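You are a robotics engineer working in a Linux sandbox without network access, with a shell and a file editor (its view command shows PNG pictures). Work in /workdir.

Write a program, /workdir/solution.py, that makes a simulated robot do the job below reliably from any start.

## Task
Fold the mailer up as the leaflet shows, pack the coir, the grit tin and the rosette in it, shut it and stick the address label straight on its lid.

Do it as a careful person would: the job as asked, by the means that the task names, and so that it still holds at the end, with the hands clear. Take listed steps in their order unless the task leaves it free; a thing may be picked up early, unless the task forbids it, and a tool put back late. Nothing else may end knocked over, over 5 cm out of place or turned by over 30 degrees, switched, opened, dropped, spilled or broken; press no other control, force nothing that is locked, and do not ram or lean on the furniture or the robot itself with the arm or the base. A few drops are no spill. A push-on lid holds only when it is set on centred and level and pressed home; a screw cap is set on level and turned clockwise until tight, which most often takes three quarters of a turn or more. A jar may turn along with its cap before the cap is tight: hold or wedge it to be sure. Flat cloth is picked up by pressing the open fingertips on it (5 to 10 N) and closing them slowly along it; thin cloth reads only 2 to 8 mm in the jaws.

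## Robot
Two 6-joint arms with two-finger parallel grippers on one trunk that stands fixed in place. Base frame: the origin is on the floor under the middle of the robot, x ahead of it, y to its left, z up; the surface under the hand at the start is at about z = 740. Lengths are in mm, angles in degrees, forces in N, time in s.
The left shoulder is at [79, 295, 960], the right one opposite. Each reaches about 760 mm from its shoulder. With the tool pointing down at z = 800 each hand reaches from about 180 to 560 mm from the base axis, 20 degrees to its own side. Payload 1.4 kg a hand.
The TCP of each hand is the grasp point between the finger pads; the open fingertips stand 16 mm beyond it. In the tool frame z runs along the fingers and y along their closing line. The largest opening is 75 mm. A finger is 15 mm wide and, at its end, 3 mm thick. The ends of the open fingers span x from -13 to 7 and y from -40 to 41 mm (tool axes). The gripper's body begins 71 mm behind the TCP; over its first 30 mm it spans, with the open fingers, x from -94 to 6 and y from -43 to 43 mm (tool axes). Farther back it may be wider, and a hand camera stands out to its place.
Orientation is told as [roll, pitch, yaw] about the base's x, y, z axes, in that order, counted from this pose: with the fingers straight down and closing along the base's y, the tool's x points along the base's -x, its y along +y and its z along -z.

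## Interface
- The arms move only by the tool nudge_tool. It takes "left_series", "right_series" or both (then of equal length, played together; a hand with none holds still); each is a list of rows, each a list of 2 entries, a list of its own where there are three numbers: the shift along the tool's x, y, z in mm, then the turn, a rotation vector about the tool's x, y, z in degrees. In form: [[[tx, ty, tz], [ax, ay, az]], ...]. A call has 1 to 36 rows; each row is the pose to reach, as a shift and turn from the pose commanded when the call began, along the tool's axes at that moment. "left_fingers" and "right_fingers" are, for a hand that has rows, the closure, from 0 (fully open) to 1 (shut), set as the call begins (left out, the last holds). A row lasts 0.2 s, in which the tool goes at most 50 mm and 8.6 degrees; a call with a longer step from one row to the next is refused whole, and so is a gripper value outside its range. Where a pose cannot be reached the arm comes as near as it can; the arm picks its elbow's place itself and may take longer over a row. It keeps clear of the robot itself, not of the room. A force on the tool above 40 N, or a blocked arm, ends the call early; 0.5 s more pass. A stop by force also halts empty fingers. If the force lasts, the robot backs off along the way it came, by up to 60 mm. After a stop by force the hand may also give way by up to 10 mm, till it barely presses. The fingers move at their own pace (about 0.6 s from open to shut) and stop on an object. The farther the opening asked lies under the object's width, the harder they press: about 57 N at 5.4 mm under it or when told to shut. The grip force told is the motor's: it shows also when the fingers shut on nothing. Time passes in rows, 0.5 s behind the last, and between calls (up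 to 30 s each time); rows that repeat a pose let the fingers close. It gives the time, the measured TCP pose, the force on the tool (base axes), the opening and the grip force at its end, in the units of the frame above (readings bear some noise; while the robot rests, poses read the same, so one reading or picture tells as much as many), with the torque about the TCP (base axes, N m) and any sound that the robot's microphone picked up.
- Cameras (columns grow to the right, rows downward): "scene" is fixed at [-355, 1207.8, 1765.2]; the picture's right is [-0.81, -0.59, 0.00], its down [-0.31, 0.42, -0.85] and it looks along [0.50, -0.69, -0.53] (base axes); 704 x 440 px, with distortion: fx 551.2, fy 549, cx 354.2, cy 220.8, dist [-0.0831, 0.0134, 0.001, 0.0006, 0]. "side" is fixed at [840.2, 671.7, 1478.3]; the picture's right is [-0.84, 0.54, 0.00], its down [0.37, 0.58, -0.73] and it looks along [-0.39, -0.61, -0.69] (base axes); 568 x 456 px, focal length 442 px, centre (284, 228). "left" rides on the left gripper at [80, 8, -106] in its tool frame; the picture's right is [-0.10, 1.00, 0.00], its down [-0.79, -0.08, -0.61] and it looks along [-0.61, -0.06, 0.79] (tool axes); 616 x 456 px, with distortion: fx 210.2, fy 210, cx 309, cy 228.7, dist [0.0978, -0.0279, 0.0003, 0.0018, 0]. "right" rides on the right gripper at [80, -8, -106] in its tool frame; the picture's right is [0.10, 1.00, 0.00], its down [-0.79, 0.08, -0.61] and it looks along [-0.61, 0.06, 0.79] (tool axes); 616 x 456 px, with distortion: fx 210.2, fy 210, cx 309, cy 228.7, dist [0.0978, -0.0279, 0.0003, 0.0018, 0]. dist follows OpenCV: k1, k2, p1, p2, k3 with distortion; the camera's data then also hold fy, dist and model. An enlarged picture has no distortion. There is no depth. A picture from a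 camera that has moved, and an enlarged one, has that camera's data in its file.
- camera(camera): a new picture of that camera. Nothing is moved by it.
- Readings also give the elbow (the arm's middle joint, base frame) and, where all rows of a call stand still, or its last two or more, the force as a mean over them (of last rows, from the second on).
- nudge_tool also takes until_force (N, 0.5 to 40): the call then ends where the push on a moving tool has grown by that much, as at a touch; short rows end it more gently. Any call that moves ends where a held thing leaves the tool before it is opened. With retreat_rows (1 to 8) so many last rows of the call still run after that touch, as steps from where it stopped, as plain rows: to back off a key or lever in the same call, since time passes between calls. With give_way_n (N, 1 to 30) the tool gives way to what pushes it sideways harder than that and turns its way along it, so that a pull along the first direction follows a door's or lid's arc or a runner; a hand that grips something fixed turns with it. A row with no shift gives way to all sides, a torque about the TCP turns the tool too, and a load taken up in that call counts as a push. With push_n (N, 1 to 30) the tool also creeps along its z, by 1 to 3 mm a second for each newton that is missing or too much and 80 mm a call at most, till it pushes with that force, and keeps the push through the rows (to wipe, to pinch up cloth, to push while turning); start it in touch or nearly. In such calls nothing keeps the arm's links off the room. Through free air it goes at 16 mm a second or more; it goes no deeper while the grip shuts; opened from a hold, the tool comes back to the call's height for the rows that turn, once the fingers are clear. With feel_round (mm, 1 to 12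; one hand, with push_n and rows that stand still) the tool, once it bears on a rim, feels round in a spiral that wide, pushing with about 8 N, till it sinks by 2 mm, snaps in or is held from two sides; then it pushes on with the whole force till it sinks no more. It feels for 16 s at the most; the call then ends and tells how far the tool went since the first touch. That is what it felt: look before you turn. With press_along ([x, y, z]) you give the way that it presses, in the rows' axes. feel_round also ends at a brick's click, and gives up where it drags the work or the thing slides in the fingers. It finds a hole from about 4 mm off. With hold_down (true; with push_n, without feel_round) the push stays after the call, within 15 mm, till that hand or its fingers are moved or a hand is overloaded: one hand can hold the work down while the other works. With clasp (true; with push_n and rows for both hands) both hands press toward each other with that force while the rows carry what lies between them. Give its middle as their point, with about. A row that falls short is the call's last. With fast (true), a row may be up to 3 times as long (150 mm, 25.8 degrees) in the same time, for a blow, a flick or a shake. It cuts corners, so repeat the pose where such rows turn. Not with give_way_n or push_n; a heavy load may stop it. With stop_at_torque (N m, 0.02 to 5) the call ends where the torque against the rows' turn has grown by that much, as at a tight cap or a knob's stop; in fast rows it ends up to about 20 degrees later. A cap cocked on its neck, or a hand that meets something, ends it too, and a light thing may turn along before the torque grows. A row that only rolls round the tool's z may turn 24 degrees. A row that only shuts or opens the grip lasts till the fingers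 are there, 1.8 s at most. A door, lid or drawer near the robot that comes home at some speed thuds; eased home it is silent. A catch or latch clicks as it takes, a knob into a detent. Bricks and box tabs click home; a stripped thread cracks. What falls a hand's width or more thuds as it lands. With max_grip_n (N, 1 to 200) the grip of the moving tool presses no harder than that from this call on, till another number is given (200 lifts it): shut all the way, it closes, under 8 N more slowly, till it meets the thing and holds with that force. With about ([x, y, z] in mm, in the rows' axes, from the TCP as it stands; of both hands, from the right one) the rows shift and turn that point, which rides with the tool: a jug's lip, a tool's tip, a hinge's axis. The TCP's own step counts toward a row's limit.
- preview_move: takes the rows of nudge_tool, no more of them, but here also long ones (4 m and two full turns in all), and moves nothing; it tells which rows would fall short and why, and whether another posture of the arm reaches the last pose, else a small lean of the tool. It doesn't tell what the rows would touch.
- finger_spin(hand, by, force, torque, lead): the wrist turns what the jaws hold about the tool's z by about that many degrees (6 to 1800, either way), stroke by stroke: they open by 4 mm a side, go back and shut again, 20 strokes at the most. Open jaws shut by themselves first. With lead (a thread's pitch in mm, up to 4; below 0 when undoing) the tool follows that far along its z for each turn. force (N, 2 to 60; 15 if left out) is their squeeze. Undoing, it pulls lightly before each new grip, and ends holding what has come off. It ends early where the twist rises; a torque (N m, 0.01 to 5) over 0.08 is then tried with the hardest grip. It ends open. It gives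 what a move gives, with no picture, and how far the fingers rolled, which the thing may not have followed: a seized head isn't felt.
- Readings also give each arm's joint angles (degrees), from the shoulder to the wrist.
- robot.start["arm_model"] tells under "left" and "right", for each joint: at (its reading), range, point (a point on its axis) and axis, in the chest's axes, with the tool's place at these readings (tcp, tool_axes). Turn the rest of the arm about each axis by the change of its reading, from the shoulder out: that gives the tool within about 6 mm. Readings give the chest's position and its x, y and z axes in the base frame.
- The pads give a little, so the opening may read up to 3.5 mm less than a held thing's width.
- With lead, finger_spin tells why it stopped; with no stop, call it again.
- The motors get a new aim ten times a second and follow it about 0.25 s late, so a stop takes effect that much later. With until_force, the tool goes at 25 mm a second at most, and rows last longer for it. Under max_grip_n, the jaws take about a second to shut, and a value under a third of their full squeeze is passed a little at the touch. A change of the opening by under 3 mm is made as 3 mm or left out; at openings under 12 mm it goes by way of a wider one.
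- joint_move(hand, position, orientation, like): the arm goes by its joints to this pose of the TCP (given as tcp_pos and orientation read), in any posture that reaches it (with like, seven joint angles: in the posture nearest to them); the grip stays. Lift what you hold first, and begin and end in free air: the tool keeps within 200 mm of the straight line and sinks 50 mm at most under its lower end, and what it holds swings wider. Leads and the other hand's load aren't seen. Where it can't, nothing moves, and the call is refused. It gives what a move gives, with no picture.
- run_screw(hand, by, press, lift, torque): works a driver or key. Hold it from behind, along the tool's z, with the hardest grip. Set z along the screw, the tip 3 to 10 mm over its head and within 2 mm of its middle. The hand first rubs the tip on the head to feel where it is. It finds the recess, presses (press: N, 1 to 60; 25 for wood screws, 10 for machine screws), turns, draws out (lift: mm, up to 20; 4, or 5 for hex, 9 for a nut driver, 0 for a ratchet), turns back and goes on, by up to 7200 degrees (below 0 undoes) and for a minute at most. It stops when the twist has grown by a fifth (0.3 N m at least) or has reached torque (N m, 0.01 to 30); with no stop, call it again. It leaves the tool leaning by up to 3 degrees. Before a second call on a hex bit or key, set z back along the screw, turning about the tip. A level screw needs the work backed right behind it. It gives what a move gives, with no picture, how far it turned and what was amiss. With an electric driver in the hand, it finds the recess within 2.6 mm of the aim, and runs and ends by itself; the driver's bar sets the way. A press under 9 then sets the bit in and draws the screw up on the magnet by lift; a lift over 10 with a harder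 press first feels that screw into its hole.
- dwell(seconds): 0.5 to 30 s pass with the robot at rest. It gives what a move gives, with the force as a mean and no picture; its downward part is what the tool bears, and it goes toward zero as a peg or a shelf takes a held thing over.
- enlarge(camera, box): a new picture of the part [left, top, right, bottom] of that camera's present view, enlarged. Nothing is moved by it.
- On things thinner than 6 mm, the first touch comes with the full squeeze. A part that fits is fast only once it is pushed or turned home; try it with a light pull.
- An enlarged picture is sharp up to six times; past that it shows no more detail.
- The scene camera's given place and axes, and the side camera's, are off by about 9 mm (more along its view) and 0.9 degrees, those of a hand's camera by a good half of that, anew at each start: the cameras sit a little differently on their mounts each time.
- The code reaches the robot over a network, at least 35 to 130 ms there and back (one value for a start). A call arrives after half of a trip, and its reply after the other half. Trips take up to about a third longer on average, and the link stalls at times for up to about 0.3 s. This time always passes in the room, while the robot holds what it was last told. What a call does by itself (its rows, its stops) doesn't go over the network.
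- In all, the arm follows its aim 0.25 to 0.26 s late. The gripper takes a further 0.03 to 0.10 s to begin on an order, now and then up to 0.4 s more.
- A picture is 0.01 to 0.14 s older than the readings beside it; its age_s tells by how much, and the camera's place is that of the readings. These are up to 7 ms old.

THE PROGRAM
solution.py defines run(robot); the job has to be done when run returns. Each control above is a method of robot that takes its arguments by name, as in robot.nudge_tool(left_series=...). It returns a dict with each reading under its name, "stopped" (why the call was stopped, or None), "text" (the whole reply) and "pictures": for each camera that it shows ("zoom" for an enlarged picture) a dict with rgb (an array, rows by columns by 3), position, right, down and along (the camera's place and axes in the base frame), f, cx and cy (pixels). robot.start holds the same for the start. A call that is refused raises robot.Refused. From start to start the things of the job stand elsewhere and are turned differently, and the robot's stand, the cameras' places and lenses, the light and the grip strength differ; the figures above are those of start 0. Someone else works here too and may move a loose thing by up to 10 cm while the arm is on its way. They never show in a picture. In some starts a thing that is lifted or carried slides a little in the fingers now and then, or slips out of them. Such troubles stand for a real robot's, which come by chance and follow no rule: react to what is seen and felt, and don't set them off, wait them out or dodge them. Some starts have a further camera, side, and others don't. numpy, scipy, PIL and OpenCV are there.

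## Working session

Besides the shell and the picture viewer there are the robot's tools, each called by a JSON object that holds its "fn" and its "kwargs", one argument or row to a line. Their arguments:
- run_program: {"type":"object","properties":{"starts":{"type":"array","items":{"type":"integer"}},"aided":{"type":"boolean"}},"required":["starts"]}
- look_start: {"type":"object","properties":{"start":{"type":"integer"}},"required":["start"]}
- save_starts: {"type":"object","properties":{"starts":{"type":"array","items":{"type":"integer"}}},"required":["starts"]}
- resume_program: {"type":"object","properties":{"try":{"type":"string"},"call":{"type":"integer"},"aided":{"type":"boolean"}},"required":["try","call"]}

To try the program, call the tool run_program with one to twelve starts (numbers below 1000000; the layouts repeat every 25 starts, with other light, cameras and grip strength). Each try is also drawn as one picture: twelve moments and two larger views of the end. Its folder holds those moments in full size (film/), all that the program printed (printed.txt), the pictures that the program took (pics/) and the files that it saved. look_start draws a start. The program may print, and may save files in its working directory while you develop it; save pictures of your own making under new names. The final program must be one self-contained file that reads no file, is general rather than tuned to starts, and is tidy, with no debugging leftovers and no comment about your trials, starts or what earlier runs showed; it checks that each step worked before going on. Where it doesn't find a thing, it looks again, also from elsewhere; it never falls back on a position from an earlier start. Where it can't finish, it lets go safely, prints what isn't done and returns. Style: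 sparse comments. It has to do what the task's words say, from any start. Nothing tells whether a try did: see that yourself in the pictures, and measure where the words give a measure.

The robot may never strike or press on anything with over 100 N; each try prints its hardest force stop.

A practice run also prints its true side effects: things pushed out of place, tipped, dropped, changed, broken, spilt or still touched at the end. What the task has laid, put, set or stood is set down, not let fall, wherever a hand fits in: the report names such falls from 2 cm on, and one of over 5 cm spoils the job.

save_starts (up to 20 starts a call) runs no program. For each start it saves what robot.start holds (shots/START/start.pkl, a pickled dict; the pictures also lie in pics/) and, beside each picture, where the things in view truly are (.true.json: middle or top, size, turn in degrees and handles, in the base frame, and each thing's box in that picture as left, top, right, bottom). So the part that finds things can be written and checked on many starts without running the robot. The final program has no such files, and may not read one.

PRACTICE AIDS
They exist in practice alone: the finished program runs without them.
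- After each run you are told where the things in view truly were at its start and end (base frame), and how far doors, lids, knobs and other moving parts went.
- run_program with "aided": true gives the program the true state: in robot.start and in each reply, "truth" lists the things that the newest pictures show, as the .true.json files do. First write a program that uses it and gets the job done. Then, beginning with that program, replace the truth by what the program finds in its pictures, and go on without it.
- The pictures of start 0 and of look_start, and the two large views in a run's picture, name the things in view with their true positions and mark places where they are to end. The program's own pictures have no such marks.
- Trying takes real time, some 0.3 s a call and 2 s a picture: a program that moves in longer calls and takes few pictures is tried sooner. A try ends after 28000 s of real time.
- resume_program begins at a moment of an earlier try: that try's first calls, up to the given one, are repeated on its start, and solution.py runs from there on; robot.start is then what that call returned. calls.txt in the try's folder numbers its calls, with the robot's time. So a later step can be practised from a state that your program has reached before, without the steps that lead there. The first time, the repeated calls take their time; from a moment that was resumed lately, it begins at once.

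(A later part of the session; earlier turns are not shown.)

```bash
cd /workdir; cat bot.py; cat eye.py
```

```text
from see import *
import re
JOINTS=[0,1,3,4,5,6]
def lean(ahead=0,out=0):
    "Direction from fingertip to wrist for a lean away from the robot and outward."
    return unit([np.tan(np.radians(ahead)),np.tan(np.radians(out)),1])
def slant(rise,around): return vec(cd(rise)*sd(around),cd(rise)*cd(around),sd(rise))
def heading(c):
    "The camera's side of the hand: 0 is outward, -90 is toward the robot."
    return vec(sd(c),cd(c),0)
class Frame:
    "A place on the table. Each hand sees it mirrored: a runs away from the robot and b outward."
    def __init__(s,x,y,yaw):
        s.o=vec(x,y,TABLE); s.yaw=yaw; s.R=rv((0,0,yaw))
    def axes(s,h): return s.R*(1,SG[h],1)
    def __call__(s,h,tip,up=UP,cam=-90,at=TIP,pad=None):
        A=s.axes(h); T=axes(-A@up,A@(heading(cam) if np.isscalar(cam) else vec(*cam))); p=s.o+A@vec(*tip)-T@at
        if pad is not None: p=p-T[:,1]*np.sign(T[:,1]@A@vec(*pad))*norm(pad)
        return p,T
    def local(s,h,X): return s.axes(h).T@(X-s.o)
    def moved(s,a=0,b=0,turn=0): return Frame(*(s.o+s.R@(a,b,0))[:2],s.yaw+turn)
def reading(r,h):
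    T=Rotation.from_euler('xyz',r[h+'_orientation'],degrees=True).as_matrix()@DOWN
    return vec(*r[h+'_tcp_pos']),T,vec(*r[h+'_joint angles'])[JOINTS]
class Shot:
    "A hand's picture, with the camera's place in the tool's axes."
    def __init__(s,h,picture,r):
        s.h=h; s.cam=Cam(picture); p,T,s.q=reading(r,h); s.mount=T.T@(s.cam.o-p),T.T@s.cam.R
    def place(s,err):
        p,T=true_pose(s.h,s.q,err)
        return p+T@(s.mount[0]+err[12:15]),T@rv(err[15:])@s.mount[1]
    def view(s,err):
        s.cam.o,s.cam.R=s.place(err[s.h])
        return s.cam
def calibrate(sights,tips,blank):
    "Both arms' errors and the blank's place, from where each picture shows the blank and the fingertips."
    def unpack(z): return {L:z[:18]*SPREAD,R:z[18:36]*SPREAD},Mailer(blank.o+(*z[36:38]*30,0),rv(UP*z[38]*5)@blank.R)
    def misfit(z):
        err,box=unpack(z); out=[]
        for shot,o,Q in sights:
            o1,Q1=shot.place(err[shot.h]); d=np.r_[(box.o+box.R@(o+160*Q[:,2])-o1-160*Q1[:,2])/.9,np.degrees(cv2.Rodrigues(box.R@Q@Q1.T)[0][:,0])/.22]
            out+=list(d/np.sqrt(1+norm(d)/4))
        for shot,rays,points in tips:
            e=err[shot.h]; d=(points-shot.mount[0]-e[12:15])@rv(e[15:])@shot.mount[1]; d=(d[:,:2]/d[:,2:]-rays).ravel()*300
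            out+=list(d/np.sqrt(1+norm(d)/4))
        return np.r_[out,z]
    best=least_squares(misfit,np.zeros(39),method='lm',ftol=1e-4)
    return *unpack(best.x),norm(best.fun[:6*len(sights)].reshape(-1,6),1)
def sight(shot,box):
    return shot,box.R.T@(shot.cam.o-box.o),box.R.T@shot.cam.R
def tip_sight(shot,width):
    points=vec((6.2,-2-width/2,16),(6.2,2+width/2,16)) if width>10 else vec((5.9,0,16))
    cam=shot.cam; found=fingertips(cam,cam.px((points-shot.mount[0])@shot.mount[1]@cam.R.T+cam.o))
    return [] if found is None else [(shot,(cam.ray(found)@cam.R)[:,:2],points)]
class Failed(Exception):
    "A step did not work."
def need(fine,trouble):
    if not fine: raise Failed(trouble)
def lifted(pose,z): return pose[0]+UP*z,pose[1]
def drawn(pose,back): return pose[0]-pose[1][:,2]*back,pose[1]
def turned(pose,pivot,turn): return pivot+rv(turn)@(pose[0]-pivot),rv(turn)@pose[1]
def carried(pose,M,T): return T.o+T.R@M.R.T@(pose[0]-M.o),T.R@M.R.T@pose[1]
def block(*spans): return np.stack(np.meshgrid(*[np.linspace(a,b,int(b-a)//22+2) for a,b in spans]),-1).reshape(-1,3)
# The hand's fingers, body, camera and wrist, in the tool's axes.
HAND=np.concatenate([block((-26,7),(-8,8),(-10,16)),block((-55,7),(-22,22),(-52,-33)),block((-97,5),(-42,42),(-87,-58)),block((70,100),(-23,23),(-125,-95)),block((-110,-14),(-30,30),(-200,-140))])
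def off_trunk(p,T):
    P=HAND@T.T+p
    return (P[:,0]-np.minimum(162,155-.18*(P[:,2]-900))).min()
class Bot:
    "The two arms, commanded and read in true poses."
    def __init__(s,robot):
        s.robot=robot; s.last=robot.start; s.err={h:np.zeros(18) for h in SG}; s.cmd={}; s.pressed={}; s.stop=None; s.misfit=[]; s.seen={}; s.clicks=0; s.first=None
        s.sync(L,R)
    def call(s,name,**kw):
        r=getattr(s.robot,name)(**kw)
        if 'left_tcp_pos' in r: s.last=r
        s.clicks+=sum(line.count('click') for line in r['text'].split('\n') if line.startswith('heard'))
        return r
    def pose(s,h):
        p,T,q=reading(s.last,h); P,_,T0=fk(h,q); p1,T1=true_pose(h,q,s.err[h])
        return p+p1-P[6],T1@T0.T@T
    def tip(s,h,at=TIP):
        p,T=s.pose(h)
        return p+T@at
    def force(s,h): return vec(*s.last.get(h+'_mean force',s.last[h+'_wrist_force']))
    def width(s,h): return s.last[h+'_grip_width']
    def margin(s,h,*poses):
        "Roughly the degrees by which the poses keep off the joints' ends and the trunk."
        return min(min(ik(h,*pose)[1],off_trunk(*pose)/2+1) for pose in (read_pose(h,pose,s.err[h],1) for pose in poses))
    def sync(s,*hands):
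        for h in hands: s.cmd[h]=s.pose(h)
    def recalibrate(s,sights,tips,blank):
        s.err,blank,s.misfit=calibrate(sights,tips,blank); s.sync(L,R)
        return blank
    def level(s,h): s.cmd[h]=np.r_[s.cmd[h][0][:2],s.pose(h)[0][2]],s.cmd[h][1]
    def send(s,rows,jaws=None,along=None,**options):
        "Plays poses; tells whether all of them were played."
        for i in range(0,len(next(iter(rows.values()))),36):
            args=dict(options)
            for h in rows:
                p0,T0=read_pose(h,s.cmd[h],s.err[h]); poses=[read_pose(h,row,s.err[h]) for row in rows[h][i:i+36]]
                args[h+'_series']=[[(T0.T@(p-p0)).round(3).tolist(),logR(T0.T@T).round(3).tolist()] for p,T in poses]
                if jaws and h in jaws: args[h+'_fingers']=1-jaws[h]/75
                if along is not None: args['press_along']=(s.cmd[h][1].T@unit(along)).round(4).tolist()
                s.cmd[h]=rows[h][i:i+36][-1]
            r=s.call('nudge_tool',**args); s.stop=r['stopped'] or ('out of reach' if 'out of reach' in r['text'] else None)
            if s.stop:
                s.sync(*rows); s.row=i+int((re.findall(r'row (\d+)',r['text']) or [1])[0])
                return False
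        return True
    def insist(s,ways,jaws=None,**options):
        "A move that goes on when card gives way between the fingers."
        for _ in range(3):
            if s.go(ways,jaws,**options) or 'left the tool' not in s.stop: break
    def go(s,ways,jaws=None,step=25,turn=6,rest=0,**options):
        "Moves the hands together through their lists of poses, and passes over those that are out of reach."
        ways={h:[s.cmd[h]]+(w if isinstance(w,list) else [w]) for h,w in ways.items()}; rows={h:[] for h in ways}; leg=[]
        for k in range(1,max(map(len,ways.values()))):
            legs={h:(w[min(k-1,len(w)-1)],w[min(k,len(w)-1)]) for h,w in ways.items()}
            n=1+int(max(max(norm(b[0]-a[0])/step,norm(logR(a[1].T@b[1]))/turn) for a,b in legs.values())); leg+=[k]*n
            for h,(a,b) in legs.items():
                d=logR(a[1].T@b[1]); rows[h]+=[(a[0]+(b[0]-a[0])*i/n,a[1]@rv(d*i/n)) for i in range(1,n+1)]
        if s.send({h:w+w[-1:]*rest for h,w in rows.items()},jaws,**options): return True
        k=leg[min(s.row,len(leg))-1]
        return s.stop=='out of reach' and k<leg[-1] and s.go({h:w[k+1:] or w[-1:] for h,w in ways.items()},jaws,step,turn,rest,**options)
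    def leave(s,h,way,**options):
        "A move that has to take a hand clear of the card."
        s.go({h:way},**options); end=way[-1] if isinstance(way,list) else way
        need(norm(s.pose(h)[0]-end[0])<30,'the '+h+' hand did not get clear')
    def travel(s,goals,jaws=None,step=35):
        "Nearly straight moves in free air on which the wrists turn as their joints do."
        def between(h,k):
            (p0,T0),(p1,T1)=s.cmd[h],goals[h]; P,_,T=fk(h,ik(h,p0,T0)[0]*(1-k)+ik(h,p1,T1)[0]*k); p=p0+(p1-p0)*k
            return p if s.margin(h,(p,T))>3 else P[6],T
        for _ in range(2):
            if s.go({h:[between(h,k) for k in (.25,.5,.75)]+[goals[h]] for h in goals},jaws,step,8,1): return s.settle(*goals,tries=1,tol=7)
            if s.stop!='out of reach': break
        need(all(norm(s.cmd[h][0]-p)<15 for h,(p,T) in goals.items()),'a hand did not get through: '+s.stop)
    def reaches(s,h,pose):
        p0,T0=read_pose(h,s.cmd[h],s.err[h]); q0,q1=ik(h,p0,T0)[0],ik(h,*read_pose(h,pose,s.err[h]))[0]
        rows=[fk(h,q0+(q1-q0)*k) for k in (.25,.5,.75,1)]
        text=s.call('preview_move',**{h+'_series':[[(T0.T@(P[6]-p0)).tolist(),logR(T0.T@T).tolist()] for P,_,T in rows]})['text']
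        return 'row 4' not in text
    def shift(s,ways,jaws=None,**options):
        return s.send({h:[(s.cmd[h][0]+d,s.cmd[h][1]) for d in ds] for h,ds in ways.items()},jaws,**options)
    def jaws(s,h,width,rows=2,**options): return s.shift({h:[0*UP]*rows},{h:width},**options)
    def settle(s,*hands,tries=2,tol=1.2):
        "Takes out what a hand in free air stands off its command."
        goal=dict(s.cmd)
        for _ in range(tries):
            off={h:goal[h][0]-s.pose(h)[0] for h in hands}
            if max(map(norm,off.values()))<tol: break
            if not s.shift({h:[d*min(.8,12/(norm(d)+1e-9))]*2 for h,d in off.items()}): return
        s.cmd.update(goal)
    def turn(s,h,axis,angle,at,step=3,**options):
        p,T=s.cmd[h]; n=int(abs(angle)/step)+1
        return s.send({h:[turned((p,T),p+T@at,axis*angle*min(1,i/n)) for i in range(1,n+2)]},**options)
    def feel(s,h,force=8):
        "Lowers the hand till it stands on something."
        for rows in (5,3,3,3,3,3):
            z=s.tip(h)[2]; s.shift({h:[0*UP]*rows},push_n=force,along=-UP)
            if z-s.tip(h)[2]<1 or s.force(h)[2]>force+1: break
        s.level(h)
    def hold(s,h,force=22):
        s.feel(h); s.pressed[h]=0*UP; more=force-8
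        for _ in range(3):
            d=give(h,s.pose(h),-UP*more,TIP); n=int(norm(d)/8)+1; s.pressed[h]=s.pressed[h]+d
            s.shift({h:[d*min(1,i/n) for i in range(1,n+2)]}); more=force+2-s.force(h)[2]
            if more<5: break
    def unhold(s,h,away=50*UP):
        d=-s.pressed.pop(h,0*UP); s.shift({h:[d/2,d,d]+[d+away*i/3 for i in (1,2,3,3)]}); s.sync(h)
    @property
    def place(s): return Frame(*s.box.o[:2],np.degrees(np.arctan2(-s.box.R[0,1],s.box.R[1,1])))
    def expect(s,place=None,**angles):
        "Tells the model of the mailer what has been done to it."
        if place: s.box=Mailer(place.o,place.R,s.box.A)
        s.box.A.update({n.replace('_',' '):a for n,a in angles.items()})
    def shot(s,h):
        r=s.call('camera',camera=h)
        return Shot(h,r['pictures'][h],s.last)
def give(h,pose,force,at):
    "How far the command has to lead for a fingertip to push with this force."
    P,A,T=fk(h,ik(h,*pose)[0]); J=np.cross(A,(P[6]+T@at-P[:6])/1000).T
    return 1000*J@(J.T@force/STIFFNESS)
def lead(h,pose,force,at=EDGE): return pose[0]+give(h,pose,force,at),pose[1]
from bot import *
VIEWS=[((-20,120,130),(-10,10),-90),((30,130,110),(-5,20),0),((-40,130,110),(-35,10),-45),((20,120,120),(-25,15),-160),((70,130,130),(-4,5),-60),((-50,130,120),(-5,38),-90)]
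def parked(h): return vec(300,SG[h]*300,930),DOWN
def park(B,*hands,jaws=None):
    B.go({h:lifted(B.cmd[h],max(0,890-B.cmd[h][0][2])) for h in hands},step=35)
    B.travel({h:parked(h) for h in hands},jaws)
def seen(found): return found[2]>40 and found[1]>.27*found[2]
def fit_blank(cam,blank):
    "The blank as a badly known camera sees it."
    spread=about(blank,cam.o,8,3); best=fit(cam,blank,spread)
    for u,v in [(1,0),(-1,0),(0,1),(0,-1),(1,1),(-1,-1),(1,-1),(-1,1)]:
        if best[1]>max(30,.36*best[2]): break
        best=max(best,fit(cam,moved(blank,spread[:,3:]@(cam.R@(u,v,0))*1.2),spread),key=lambda f:f[1])
    return best
def find_blank(B):
    cams=[B.shot(h).view(B.err) for h in SG]+[Cam(B.call('camera',camera='scene')['pictures']['scene'])]
    found=[(fit(cam,guess,about(guess,cam.o,8,2)),guess) for cam in cams for guess in blank_guesses(cam)]
    best,guess=max(found,key=lambda f:f[0][1])
    print('blank',guess.o,best[1:])  #D
    return guess if seen(best) else None
def survey(B):
    "Finds the flat blank and learns from pictures of it how far the arms' readings are off."
    park(B,L,R,jaws={L:75,R:75}); tips=[t for h in SG for t in tip_sight(B.shot(h),B.width(h))]
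    for attempt in range(4):
        blank=find_blank(B)
        if blank is None:
            B.travel({h:(vec(260+40*attempt,SG[h]*(150+30*attempt),980),DOWN) for h in SG}); continue
        W=Frame(np.clip(blank.o[0],350,400),np.clip(blank.o[1],-30,50),0); sights=[]
        for i in range(len(VIEWS)):
            views={L:VIEWS[i],R:VIEWS[i-2]}
            B.travel({h:W(h,tip,lean(*up),cam) for h,(tip,up,cam) in views.items()},{L:0,R:0})
            for h in SG:
                shot=B.shot(h); tips+=tip_sight(shot,0); found=fit_blank(shot.view(B.err),blank)
                print(h,i,'%.0f/%d'%found[1:],end=' ')  #D
                if seen(found): sights.append(sight(shot,found[0]))
            if sights: blank=B.recalibrate(sights,tips,blank)
        good={h:sum(s.h==h and e<4 for (s,_,_),e in zip(sights,B.misfit)) for h in SG}
        print(good,B.misfit)  #D
        if min(good.values())>3 and sum(good.values())>=len(sights)-1: return blank
        B.err={h:np.zeros(18) for h in SG}; B.sync(L,R); park(B,L,R)
    raise Failed('the blank was not found')
def lookout(M,h):
    p,T=Frame(*M.o[:2],np.clip(M.yaw*SG[h],-8,16)*SG[h])(h,(-55,215,170),lean(-8,20))
    return p+(max(0,14-off_trunk(p,T)),0,0),T
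def search(cam,box,tilt,loose):
    "Tries places all around the one where the mailer was."
    guesses=[moved(box,np.r_[x,y,0,0,0,turn,np.zeros(len(NAMES)-1)]) for x in range(-110,111,22) for y in range(-110,111,22) for turn in (-20,-10,0,10,20) if x*x+y*y<125**2]
    rough=[fit(cam,guess,about(guess,guess.o,10,4)[:,[0,1,5]],(7,3.5)) for guess in guesses]
    return max((follow(cam,f[0],5,tilt,**loose) for f in sorted(rough,key=lambda f:.2*f[2]-f[1])[:4]),key=lambda f:f[1])
def look(B,h,shift=8,tilt=0,free=True,**loose):
    "Brings the model of the mailer up to date from a hand's picture; a free hand may look from elsewhere."
    for attempt in range(3):
        cam=B.shot(h).view(B.err); box,share,_=follow(cam,B.box,shift,tilt,**loose)
        B.judge(h,cam,shift,tilt,loose,box,share)  #D
        if share<.3: box,share,_=max((box,share,_),search(cam,B.box,tilt,loose),key=lambda f:f[1])
        if share>=.27:
            B.box=box
            return B.place
        if not free: break
        B.go({h:lifted(B.cmd[h],max(0,900-B.cmd[h][0][2]))}); B.travel({h:lifted(lookout(B.place.moved(-25*attempt),h),25*attempt)})
    raise Failed('the mailer is not to be seen as it should be')
def approach(B,h,pose,jaws=None,**spread):
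    "Goes to a pose by the mailer and looks from there, till the mailer is seen to stay put."
    for _ in range(4):
        goal=pose(B.place); B.travel({h:goal},None if jaws is None else {h:jaws}); M=look(B,h,**spread)
        if norm(pose(M)[0]-B.cmd[h][0])<25: return M
    raise Failed('the mailer does not stay put')
def review(B,h,jaws=None,**spread): return approach(B,h,lambda M:lookout(M,h),jaws,**spread)
ROOM=Frame(0,0,0)
FOOT={'coir':9,'grit tin':9,'rosette':9,'label':75}
def spy(cam,name,foot,near=None,within=135):
    "The thing's place in this picture, or None."
    found=[(misfit,v) for misfit,v in find(cam,name,TABLE+foot) if misfit<(4.5 if name=='rosette' else 2.4)]
    if near is not None: found=[(misfit+norm(v[:2]-near.o[:2])/80,v) for misfit,v in found if norm(v[:2]-near.o[:2])<within]
    return Frame(*min(found,key=lambda f:f[0])[1]) if found else None
def scout(B,h,*names):
    "Looks over a hand's side of the table, from one place after another, till the things are found."
    missing=list(names)
    for x,y,pitch in ((390,390,20),(280,390,-8),(440,300,10),(370,490,25),(330,380,0),(430,260,25),(270,270,-8),(460,420,30),(260,480,-8)):
        B.travel({h:ROOM(h,(x,y,195),lean(-pitch,0))},{h:0}); cam=B.shot(h).view(B.err)
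        for name in list(missing):
            place=spy(cam,name,FOOT[name],B.seen.get(name),300)
            B.judge_thing(name,place,cam)  #D
            if place: B.seen[name]=place; missing.remove(name)
        if not missing: return
    raise Failed('not found: '+', '.join(missing))
def close_in(B,h,name,pose,jaws):
    "Goes to a pose by a thing and looks from there, till the thing is seen to stay put."
    for _ in range(5):
        was=B.seen[name]; B.travel({h:pose(was)},{h:jaws}); cam=B.shot(h).view(B.err); place=spy(cam,name,FOOT[name],was)
        B.judge_thing(name,place,cam)  #D
        if place is None: B.go({h:lifted(B.cmd[h],max(0,900-B.cmd[h][0][2]))}); scout(B,h,name); continue
        B.seen[name]=place
        if norm(place.o-was.o)<25: return place
    raise Failed('the '+name+' does not stay put')
def obstacles(B):
    "The feeder, the board and the goods as blocks: each one's place, half length, half width and height."
    row=B.seen['rosette'].o-B.seen['coir'].o; board=Frame(*B.seen['grit tin'].o[:2],np.degrees(np.arctan2(row[1],row[0])))
    return [(B.seen['label'].moved(38),(60,59,77)),(board,(130,50,9)),(board,(110,32,42))]
```

```bash
cd /workdir; cat kin.py see.py
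```

```text
import numpy as np, cv2
from scipy.spatial.transform import Rotation
from scipy.optimize import least_squares
from scipy.ndimage import gaussian_filter1d
L,R='left','right'
SG={L:1,R:-1}
OTHER={L:R,R:L}
TABLE=740.
def vec(*v): return np.array(v,float)
def norm(v,axis=None): return np.linalg.norm(v,axis=axis)
def unit(v): return np.asarray(v,float)/norm(v)
def sd(a): return np.sin(np.radians(a))
def cd(a): return np.cos(np.radians(a))
def rv(v): return cv2.Rodrigues(np.radians(vec(*v)))[0]
def logR(Q): return np.degrees(Rotation.from_matrix(Q).as_rotvec())
UP=vec(0,0,1)
DOWN=np.diag([-1.,1,-1])
TIP=vec(1,0,16)
EDGE=vec(7,0,16)
LIMITS=vec((-148,173),(-88,118),(2,175),(-88,88),(2,178),(-118,118))
STIFFNESS=vec(280,400,400,25,15,10)
def fk(h,q):
    "Points and axes of the six joints, then the TCP, and the tool's axes."
    y=300*SG[h]
    P=vec((60,y,919),(80,y,960),(80,y,1224),(325,y,1284),(325,y,1210),(325,y,1174.7),(281,y,1043.7))
    A=vec((0,0,-SG[h]),(0,1,0),(0,1,0),(0,1,0),(SG[h],0,0),(0,0,SG[h])); T=DOWN
    for i,angle in enumerate(q-vec(0,0,90,90,90,0)):
        Q=rv(A[i]*angle); P[i+1:]=P[i]+(P[i+1:]-P[i])@Q.T; A[i+1:]=A[i+1:]@Q.T; T=Q@T
    return P,A,T
def ik(h,p,T):
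    "Joint angles for a pose, and the margin that is left to the limits."
    W=p+T@(-44,0,-166.3)-(60,300*SG[h],960); az=np.degrees(np.arctan2(W[1],W[0])); Q=rv((0,0,-az)); W=Q@W; T=Q@T
    pitch=np.degrees(np.arctan2(-T[0,2],-T[2,2])); side=np.degrees(np.arcsin(np.clip(T[1,2],-1,1)))
    x,z=W[0]-20+74*sd(pitch),W[2]+74*cd(pitch); upper,fore,far=264,np.hypot(245,60),np.hypot(x,z)
    bend=np.degrees(np.arccos(np.clip((far**2-upper**2-fore**2)/(2*upper*fore),-1,1)))
    q2=np.degrees(np.arctan2(x,z)-np.arctan2(fore*sd(bend),upper+fore*cd(bend))); q3=bend+13.76
    Q=(rv((0,pitch,0))@rv((side,0,0))).T@T@DOWN
    q=vec(-SG[h]*az,q2,q3,180+pitch-q2-q3,90+SG[h]*side,SG[h]*np.degrees(np.arctan2(Q[1,0],Q[0,0])))
    return q,min((q-LIMITS[:,0]).min(),(LIMITS[:,1]-q).min(),(upper+fore-far)/2)
def axes(z,x):
    z=unit(z); x=unit(x-z*(x@z))
    return np.stack([x,np.cross(z,x),z],1)
# An arm's errors: joint offsets, shift and turn of its foot, shift and turn of its camera.
SPREAD=np.repeat([1.,2.5,4,.6,7,.5],3)
def true_pose(h,q,err):
    P,A,T=fk(h,q); sag=np.zeros(6)
    sag[3:5]=.0045*np.cross(A[3:5],P[6]+T@(-35,0,-95)-P[3:5])@-UP
    P,A,T=fk(h,q+err[:6]+sag); Q=rv(err[9:12])
    return P[1]+err[6:9]+Q@(P[6]-P[1]),Q@T
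def read_pose(h,pose,err,rounds=2):
    "What the readings show when the tool truly is at this pose."
    p,T=pose
    for _ in range(rounds):
        q=ik(h,p,T)[0]; P,A,T0=fk(h,q); p1,T1=true_pose(h,q,err); p,T=pose[0]+P[6]-p1,T0@T1.T@pose[1]
    return p,T
from kin import *
class Cam:
    def __init__(s,p):
        s.rgb=p['rgb']; s.o=vec(*p['position'])
        s.R=Rotation.from_matrix(np.stack([p['right'],p['down'],p['along']],1)).as_matrix()
        s.f=vec(p['f'],p.get('fy',p['f'])); s.c=vec(p['cx'],p['cy']); s.dist=vec(*p.get('dist',[0]*5))
        I=np.log(s.rgb.astype(np.float32)+12); s.tone=I.mean(2); s.warm=I[...,0]-I[...,2]
        grey=(cv2.blur(s.warm,(3,3))<.2)&(s.tone<4.8)
        s.arm=cv2.dilate(cv2.morphologyEx(grey.astype(np.uint8),cv2.MORPH_OPEN,np.ones((7,7))),np.ones((9,9)))
        s.img=np.dstack([s.tone,1.6*cv2.GaussianBlur(s.warm,(0,0),.7),s.arm.astype(np.float32)])
    def px(s,X):
        d=(X-s.o)@s.R; z=np.maximum(d[...,2],1); x,y=np.clip(d[...,0]/z,-1.9,1.9),np.clip(d[...,1]/z,-1.9,1.9)
        k1,k2,p1,p2,k3=s.dist; r=np.minimum(x*x+y*y,3.2); g=1+k1*r+k2*r*r+k3*r**3
        return np.stack([x*g+2*p1*x*y+p2*(r+2*x*x),y*g+p1*(r+2*y*y)+2*p2*x*y],-1)*s.f+s.c
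    def ray(s,uv):
        K=np.array([[s.f[0],0,s.c[0]],[0,s.f[1],s.c[1]],[0,0,1]])
        n=cv2.undistortPointsIter(np.array(uv,float).reshape(-1,1,2),K,s.dist,None,None,(3,40,1e-8))[:,0]
        return (np.c_[n,np.ones(len(n))]@s.R.T).reshape(*np.shape(uv)[:-1],3)
    def on(s,uv,z): r=s.ray(uv); return s.o+r*(z-s.o[2])/r[...,2:]
    def at(s,uv,img=None):
        m=uv.reshape(len(uv),-1,2).astype(np.float32); img=s.img if img is None else img
        v=cv2.remap(img,m[...,0],m[...,1],cv2.INTER_LINEAR,borderValue=(0,0,1) if img is s.img else 0)
        return v.reshape(*uv.shape[:-1],*img.shape[2:])
def mirrored(P): return P+[(a,-b) for a,b in P[::-1]]
# name: parent, a point of the hinge, its axis, the flat outline
PARTS={'base':(None,(0,0),(0,1,0),mirrored([(-64,103),(64,103)])),
 'front':('base',(-64,0),(0,1,0),mirrored([(-133.5,100),(-64,100)])),
 'back':('base',(64,0),(0,-1,0),mirrored([(64,100),(133,100)])),
 'lid':('back',(133,0),(0,-1,0),mirrored([(133,93),(258,93)])),
 'tuck':('lid',(258,0),(0,-1,0),mirrored([(258,87),(298,87),(309,84),(317,76),(320,65)]))}
for g,k in ((1,'left'),(-1,'right')):
    for n,(parent,b,P) in {
        'front ear':('front',100,[(-67,100),(-67,157),(-71,161),(-116,161),(-128.5,136),(-131,100)]),
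        'back ear':('back',100,[(67,100),(67,157),(71,161),(116,161),(128.5,136),(131,100)]),
        'wing':('lid',93,[(135,93),(136,100),(144,117),(161,137),(188,154),(230,154),(251,93)]),
        'outer':('base',103,[(-66,103),(-66,173),(66,173),(66,103)]),
        'top':(k+' outer',172,[(-63,172),(-63,179),(63,179),(63,172)]),
        'inner':(k+' top',179,[(-62,179),(-58.5,246),(58.5,246),(62,179)])}.items():
        PARTS[k+' '+n]=(parent,(0,g*b),(g,0,0),[(a,g*v) for a,v in P])
NAMES=list(PARTS)
def chain(n): return [n]+chain(PARTS[n][0]) if n else []
MOVES=np.array([[m in chain(n) for m in NAMES] for n in NAMES])
CUT,CREASE,SLOT=0,1,2
def edgelets():
    E=[]
    def add(i,u,v,kind,out):
        n=max(1,round(np.linalg.norm(v-u)/13))
        E.extend(np.r_[i,kind,u+(v-u)*(j+.5)/n,0,(v-u)/n,0,out,0] for j in range(n))
    def along(n,u,v): return all(abs(np.cross(np.r_[w-PARTS[n][1],0],PARTS[n][2])[2])<1.5 for w in (u,v))
    for i,n in enumerate(NAMES):
        P=np.array(PARTS[n][3],float)
        for u,v in zip(P,np.roll(P,-1,0)):
            out=unit([u[1]-v[1],v[0]-u[0]]); out*=np.sign(out@(u-P.mean(0)))
            if i and along(n,u,v): add(i,u,v,CREASE,out)
            elif np.linalg.norm(u-v)>7.5 and not any(PARTS[m][0]==n and along(m,u,v) for m in NAMES): add(i,u,v,CUT,out)
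    for a in (-34,34):
        for b in (-96.7,96.7):
            add(0,vec(a-12,b),vec(a+12,b),SLOT,vec(0,1))
            for e in (-1,1): add(0,vec(a+13.2*e,b-1.2),vec(a+13.2*e,b+1.2),CUT,vec(-e,0))
    E=np.array(E)
    return E[:,0].astype(int),E[:,1].astype(int),E[:,2:5],E[:,5:8],E[:,8:]
PANEL,KIND,MID,SPAN,OUT=edgelets()
def sides(P):
    P=np.array(P,float); N=(np.roll(P,-1,0)-P)[:,::-1]*(1,-1); N/=np.linalg.norm(N,axis=1)[:,None]
    N*=np.sign(((P-P.mean(0))*N).sum(1))[:,None]
    return N,(N*P).sum(1)
SIDES=[sides(PARTS[n][3]) for n in NAMES]
class Mailer:
    def __init__(s,o,R,A={}): s.o=vec(*o); s.R=np.array(R); s.A={n:A.get(n,0.) for n in NAMES}
    def copy(s): return Mailer(s.o,s.R,s.A)
    def panels(s):
        P={}
        for n,(parent,p,axis,_) in PARTS.items():
            Rp,tp=P[parent] if parent else (s.R,s.o+1.5*s.R[:,2]); Q=rv(vec(*axis)*s.A[n]); p=vec(*p,0)
            P[n]=Rp@Q,tp+Rp@(p-Q@p)
        return np.array([v[0] for v in P.values()]),np.array([v[1] for v in P.values()])
    def edges(s,eye):
        "middles and spans of the edge pieces, on the faces that are turned to the eye"
        Q,t=s.panels(); Qe=Q[PANEL]; turn=lambda V:np.einsum('nij,nj->ni',Qe,V)
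        X=turn(MID)+t[PANEL]; N=Qe[:,:,2]
        return X+1.5*N*np.sign(((eye-X)*N).sum(1))[:,None],turn(SPAN)
    def hidden(s,eye,X,slack=5):
        out=np.zeros(len(X),bool); far=np.linalg.norm(X-eye,axis=1)
        for Q,t,(N,c) in zip(*s.panels(),SIDES):
            e=(eye-t)@Q; x=(X-t)@Q; k=e[2]/(e[2]-x[:,2]+1e-9); hit=e[:2]+(x[:,:2]-e[:2])*k[:,None]
            out|=(k>0)&((1-k)*far>slack)&(abs(x[:,2])>1.6)&((hit@N.T-c).max(1)<1.5)
        return out
def smooth(P,sigma,order=0):
    return gaussian_filter1d(P,sigma,1,order=order,mode='nearest')
def profiles(cam,box,reach):
    "for each visible edge piece, how much the picture looks like it at each distance across it"
    X,T=box.edges(cam.o); U=cam.px(X[:,None]+T[:,None]*np.linspace(-.4,.4,7)[:,None]); u=U[:,3]; t=U[:,6]-U[:,0]
    size=np.linalg.norm(t,axis=1); n=t[:,::-1]*(1,-1)/(size[:,None]+1e-9); H,W=cam.tone.shape
    ok=~box.hidden(cam.o,X)&(abs(u-(W/2,H/2))<(W/2-4,H/2-4)).all(1)&((X-cam.o)@cam.R[:,2]>30)&(size>.5)
    i=np.flatnonzero(ok); d=np.arange(-reach,reach+.1,.5)
    if not len(i): return i,u[i],n[i],d,np.zeros((0,len(d))),0
    P=cam.at(U[i,None]+n[i,None,None]*d[:,None,None]).mean(2)
    step=2*np.linalg.norm(smooth(P[...,:2],1.6,1),axis=2)
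    scale=np.linalg.norm(cam.px(X[i]+box.panels()[0][PANEL[i]].transpose(0,2,1)[:,0]*OUT[i,:1]+box.panels()[0][PANEL[i]].transpose(0,2,1)[:,1]*OUT[i,1:2])-u[i],axis=1)
    widths=np.array([2.5,4,6,9]); pick=abs(np.log(widths/(4.5*scale[:,None]+1e-3))).argmin(1)
    valley=np.stack([w*w*smooth(P[...,0],w,2) for w in widths])[pick,np.arange(len(i))]
    flat=(KIND[i]==SLOT)|(KIND[i]==CREASE)&(abs(np.array(list(box.A.values())))[PANEL[i]]<15)
    g=np.where(flat[:,None],np.maximum(valley,0)/np.where(KIND[i]==SLOT,.12,.02)[:,None],step/.05)
    peak=(g>=np.roll(g,1,1))&(g>np.roll(g,-1,1))&(smooth(P[...,2],2)<.02)
    apart=u[i,None]-u[i]; across=abs((apart*n[i]).sum(2)); along=abs((apart*t[i]).sum(2))/size[i]
    piled=((across<2.5)&(along<.3*(size[i]+size[i,None]))&(abs(n[i]@n[i].T)>.9)).sum(1)
    return i,u[i],n[i],d,peak*g*g/(1+g*g)*(np.minimum(1,.3+size[i]/8)/piled)[:,None],((cam.at(u[i,None])[:,0,2]<.1)/piled).sum()
def twists(box,X,i):
    "motion of points of the panels for a unit of each of the mailer's parameters"
    Q,t=box.panels(); J=np.zeros((len(X),3,5+len(NAMES))); J[:,:,:3]=np.eye(3)
    for k in range(3): J[:,:,3+k]=np.cross(np.eye(3)[k],X-box.o)*np.pi/180
    for k,n in enumerate(NAMES[1:],1):
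        J[:,:,5+k]=np.cross(Q[k]@PARTS[n][2],X-t[k]-Q[k]@(*PARTS[n][1],0))*np.pi/180*MOVES[PANEL[i],k][:,None]
    return J
def grad(cam,X,n): return np.stack([((cam.px(X+e*.1)-cam.px(X))*n).sum(1)*10 for e in np.eye(3)],1)
def fit(cam,box,B,sigmas=(6,4,2.5,1.5,1,.8),z=None):
    """Moves the mailer onto the picture's edges. The columns of B are the changes of
    (x, y, z, turn about x, y, z, hinge angles) that one standard deviation allows."""
    z=np.zeros(B.shape[1]) if z is None else z; now=moved(box,B@z)
    for sigma in sigmas:
        i,u,n,d,g,count=profiles(cam,now,int(2.5*sigma+8))
        if len(i)<8: return box,0.,0
        X=now.edges(cam.o)[0][i]; J=np.einsum('ni,nij->nj',grad(cam,X,n),twists(now,X,i))@B; z0=z
        for _ in range(6):
            w=g*np.exp(-.5*((d-(J@(z-z0))[:,None])/sigma)**2); total=w.sum(1)
            aim=(w@d)/(total+1e-9)+J@z0; k=total/(total+.3)/max(sigma,1.5)**2
            z=np.linalg.solve(J.T*k@J+np.eye(len(z)),J.T*k@aim)
        now=moved(box,B@z)
    good=(g*np.exp(-.5*((d-(J@(z-z0))[:,None])/sigma)**2)).max(1)
    now.info=J.T*k@J; now.good=(i,good); now.z=z; now.res=aim-J@z; now.u=u
    return now,good.sum()-z@z/4,count
def moved(box,v): return Mailer(box.o+v[:3],rv(v[3:6])@box.R,{n:box.A[n]+a for n,a in zip(NAMES,np.r_[0,v[6:]])})
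def about(box,point,shift,turn):
    "parameter changes for shifts and for turns about a point"
    B=np.zeros((5+len(NAMES),6)); B[:3,:3]=np.eye(3)*shift; B[3:6,3:]=np.eye(3)*turn
    B[:3,3:]=np.cross(np.eye(3),box.o-point).T*np.radians(turn)
    return B
def likeness(cam,box):
    i,u,n,d,g,count=profiles(cam,box,6)
    return (g*np.exp(-d*d/4)).max(1,initial=0).sum()-.15*count
def follow(cam,box,shift=8,tilt=0,**loose):
    """The mailer as a picture shows it, from a guess that may be off by the given spreads.
    Also gives the share of edges found and the spread that is left to each angle."""
    hinges=[loose.get(n.replace(' ','_'),1.5) for n in NAMES[1:]]; rigid=about(box,box.o,1,1)*(shift,shift,2*tilt,tilt,tilt,shift/2.5)
    B=np.c_[about(box,cam.o,1,.3),rigid,np.eye(5+len(NAMES))[:,6:]*hinges]; e=np.eye(B.shape[1])
    def worth(z): return likeness(cam,moved(box,B@z))-z@z/4
    def refine(z,sigmas):
        now=fit(cam,box,B,sigmas,z)[0]
        return getattr(now,'z',z)
    starts=[0*e[0]]+[g*e[k] for k in (6,7,9,10,11) for g in (-1.3,1.3) if norm(B[:,k])>2]
    z=max((refine(z,(6,3.5,2,1.2)) for z in starts),key=worth)
    for _ in range(2):
        for k,spread in enumerate(hinges,12):
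            if spread>4:
                best=max((z+e[k]*(v-z[k]) for v in np.arange(-2.6,2.7,max(3/spread,.09))),key=worth)
                if abs(best[k]-z[k])*spread>2: z=max(z,refine(best,(2,1.2)),key=worth)
        z=max(z,refine(z,(4,2.5,1.5,1)),key=worth)
    now,score,count=fit(cam,box,B,(1,.8),z)
    if not count: return box,0,None
    doubt=np.sqrt(np.diag(B[:,6:]@np.linalg.inv(now.info+e)[6:,6:]@B[:,6:].T))
    found=moved(box,B[:,6:]@now.z[6:]); found.good=now.good  #D
    return found,score/(count+20),doubt
def draw(cam,box,scale=1):
    im=cv2.resize(cam.rgb,None,fx=scale,fy=scale,interpolation=cv2.INTER_CUBIC); X,T=box.edges(cam.o); ok=~box.hidden(cam.o,X)&((X-cam.o)@cam.R[:,2]>30)
    good=dict(zip(*box.good)) if hasattr(box,'good') else {}
    for j in np.flatnonzero(ok):
        a,b=(cam.px(X[j]+np.outer([-.25,.25],T[j]))+.5)*scale-.5
        cv2.line(im,tuple((a*16).astype(int)),tuple((b*16).astype(int)),(0,255,0) if good.get(j,0)>.3 else (255,0,255),1,cv2.LINE_AA,4)
    return im
def fingertips(cam,guess):
    "where the dark fingers end in a hand's picture, near the guessed pixels"
    out=[]; k=4
    for u in np.round(guess).astype(int):
        crop=cam.rgb[u[1]-30:u[1]+45,u[0]-40:u[0]+40].astype(np.float32)
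        red=cv2.resize(cv2.GaussianBlur(crop[...,0],(0,0),.6),None,fx=k,fy=k,interpolation=cv2.INTER_CUBIC)
        level=(np.percentile(red[-60:],8)+np.median(red[:160]))/2
        for _ in range(2):
            dark=cv2.morphologyEx((red<level).astype(np.uint8),cv2.MORPH_OPEN,np.ones((7,7)))
            n,label=cv2.connectedComponents(dark); low=label[-1][label[-1]>0]
            if not len(low): return None
            ys,xs=np.nonzero(label==np.bincount(low).argmax()); y=ys.min(); x=xs[ys<y+3*k].mean()
            if y<4*k or not 8*k<x<72*k: return None
            level=(np.percentile(red[y+5*k:y+20*k,int(x)-3*k:int(x)+3*k],15)+np.median(red[y-4*k:y+4*k,int(x)-8*k:int(x)+8*k]))/2
        out.append(u+(-40,-30)+(vec(x,y-.5)+.5)/k-.5)
    return np.array(out)
def overhead(cam,z,x,y,step,img=None):
    "The picture laid on the level plane at z; rows run along x and columns along y."
    X,Y=np.meshgrid(np.arange(*x,step),np.arange(*y,step),indexing='ij'); P=np.dstack([X,Y,X*0+z])
    return cam.at(np.where(((P-cam.o)@cam.R[:,2]>20)[...,None],cam.px(P),-9),img)
def blank_guesses(cam,count=3):
    "Places at which the outline of the flat blank parts greyer card from warmer wood."
    V=cv2.resize(overhead(cam,TABLE+3,(0,900),(-500,600),2.),None,fx=.5,fy=.5,interpolation=cv2.INTER_AREA)
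    G=np.dstack(np.gradient(cv2.GaussianBlur(V[...,1],(0,0),1.2))); G*=(cv2.dilate(V[...,2],np.ones((3,3)))<.1)[...,None]/(norm(G,2)[...,None]+.03)
    G=cv2.GaussianBlur(G.astype(np.float32),(0,0),1); found=[]; cut=(KIND==CUT)&(PANEL>0)
    for yaw in range(-48,49,3):
        Q=rv((0,0,yaw))[:2,:2]; K=np.zeros((171,171,2),np.float32); i=np.round(MID[cut,:2]@Q.T/4).astype(int)+85
        np.add.at(K,(i[:,0],i[:,1]),OUT[cut,:2]@Q.T)
        S=sum(cv2.filter2D(G[...,c],-1,K[...,c],borderType=cv2.BORDER_CONSTANT) for c in (0,1))[50:145,70:190]
        r,c=np.unravel_index(S.argmax(),S.shape); found.append((S.max(),201+4*r,-219+4*c,yaw))
    best=[]
    for f in sorted(found)[::-1]:
        if all(norm(vec(*f[1:])-b[1:])>12 for b in best): best.append(f)
    return [Mailer((x,y,TABLE),rv((0,0,yaw))) for _,x,y,yaw in best[:count]]
def ring(r,z): return [(r*cd(a),r*sd(a),z) for a in range(0,360,15)]
def slab(a,b,*heights): return [(u*a/2,v*b/2,z) for u in (-1,1) for v in (-1,1) for z in heights]
SHAPES={'coir':vec(*slab(64,44,1,22)),'grit tin':vec(*ring(25,22)),'rosette':vec(*ring(25,21),*ring(13,31),*ring(14,8)),'label':vec(*slab(92,100,0))}
FAN=vec(*ring(1,0))[:,:2]
def blobs(cam,name):
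    "Outlines of the patches that have a thing's colour, judged against the wood's."
    I=np.log(cv2.GaussianBlur(cam.rgb,(0,0),.7)+12.); r,g,b=(I-np.median(I[cam.warm>=min(.5,cam.warm.max())],0)).transpose(2,0,1); green=g-.6*r-.4*b
    masks=[green>.14] if name=='coir' else [green<-.11] if name=='rosette' else [(b-r>.34)&(b>v)&(green<.2) for v in (-.1,.2,.5)]
    for mask in masks:
        mask=cv2.morphologyEx(mask.astype(np.uint8),cv2.MORPH_OPEN,np.ones((2,2)),anchor=(0,0))
        mask=cv2.morphologyEx(np.roll(mask,(1,1),(0,1)),cv2.MORPH_CLOSE,np.ones((3,3)))
        yield from (c[:,0] for c in cv2.findContours(mask,cv2.RETR_EXTERNAL,cv2.CHAIN_APPROX_NONE)[0] if len(c)>20)
def find(cam,name,z):
    "Places (x, y, yaw) at which a thing that stands at height z fits the picture, each with its misfit in mm."
    shape=SHAPES[name]; found=[]
    def outline(v): return cam.px(shape@rv((0,0,v[2])).T+(*v[:2],z))
    for blob in blobs(cam,name):
        X=cam.on(blob.mean(0),z+shape[:,2].mean()); scale=norm(X-cam.o)/cam.f[0]; reach=(blob@FAN.T).max(0)
        if not (120<X[0]<780 and abs(X[1])<760 and (X-cam.o)@cam.R[:,2]>0): continue
        if not .5<cv2.contourArea(cv2.convexHull(blob))/cv2.contourArea(cv2.convexHull(outline((*X[:2],0)).astype(np.float32)))<1.7: continue
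        def misfit(v): return np.r_[((outline(v)@FAN.T).max(0)+v[3]-reach)*scale,v[3]*2]
        turns={'coir':(0,45,90,135),'label':(-25,25)}.get(name,(0,))
        best=min((least_squares(misfit,(*X[:2],yaw,0),loss='soft_l1',x_scale=(1,1,1,.5),max_nfev=25) for yaw in turns),key=lambda f:f.cost)
        found.append((np.sqrt(np.mean(best.fun**2)),best.x[:3]))
    return sorted(found,key=lambda f:f[0])
def hanging(dx,dy,turn,kink,sag,curl):
    "The corners of a label's free parts in the axes of the corner that is held."
    o,Q=vec(dx,dy-11,0),rv(UP*turn)@rv((0,kink,0)); corners=[]; end=30.7*vec(cd(curl),-sd(curl))
    for column,bend in enumerate((0,sag,curl)):
        Q=Q@rv((-bend,0,0)); line=[end+(30.7,0),(30.7,0),(0,0)]+[end*(-1,1)]*(column>0)
        corners+=[o+Q@(x,y,z) for x,z in line for y in (0,33.3)]; o=o+Q@(0,33.3,0)
    return np.array(corners)
def slip(cam,bend,Q):
    "Shift and turn of a label that hangs from a corner at bend with the axes Q, or None."
    mean,spread=vec(0,0,0,13,9,2),vec(5,5,6,6,5,2)
    def outline(z): return cam.px(hanging(*mean+spread*z[:6])@Q.T+bend+UP*z[6]*2)
    first=outline(np.zeros(7)); free=FAN@unit(cam.px(bend-15*Q[:,0])-first.mean(0))<.55; found=[]
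    for blob in blobs(cam,'label'):
        if cv2.contourArea(blob)>1500 and norm(blob.mean(0)-first.mean(0))<70:
            reach=(blob@FAN.T).max(0)
            found.append(least_squares(lambda z:np.r_[((outline(z)@FAN.T).max(0)-reach)[free],z],np.zeros(7),loss='soft_l1'))
    best=min(found,key=lambda f:f.cost,default=None)
    print('slip costs',[f.cost for f in found])  #D
    return spread[:3]*best.x[:3] if best and best.cost<14 else None
```

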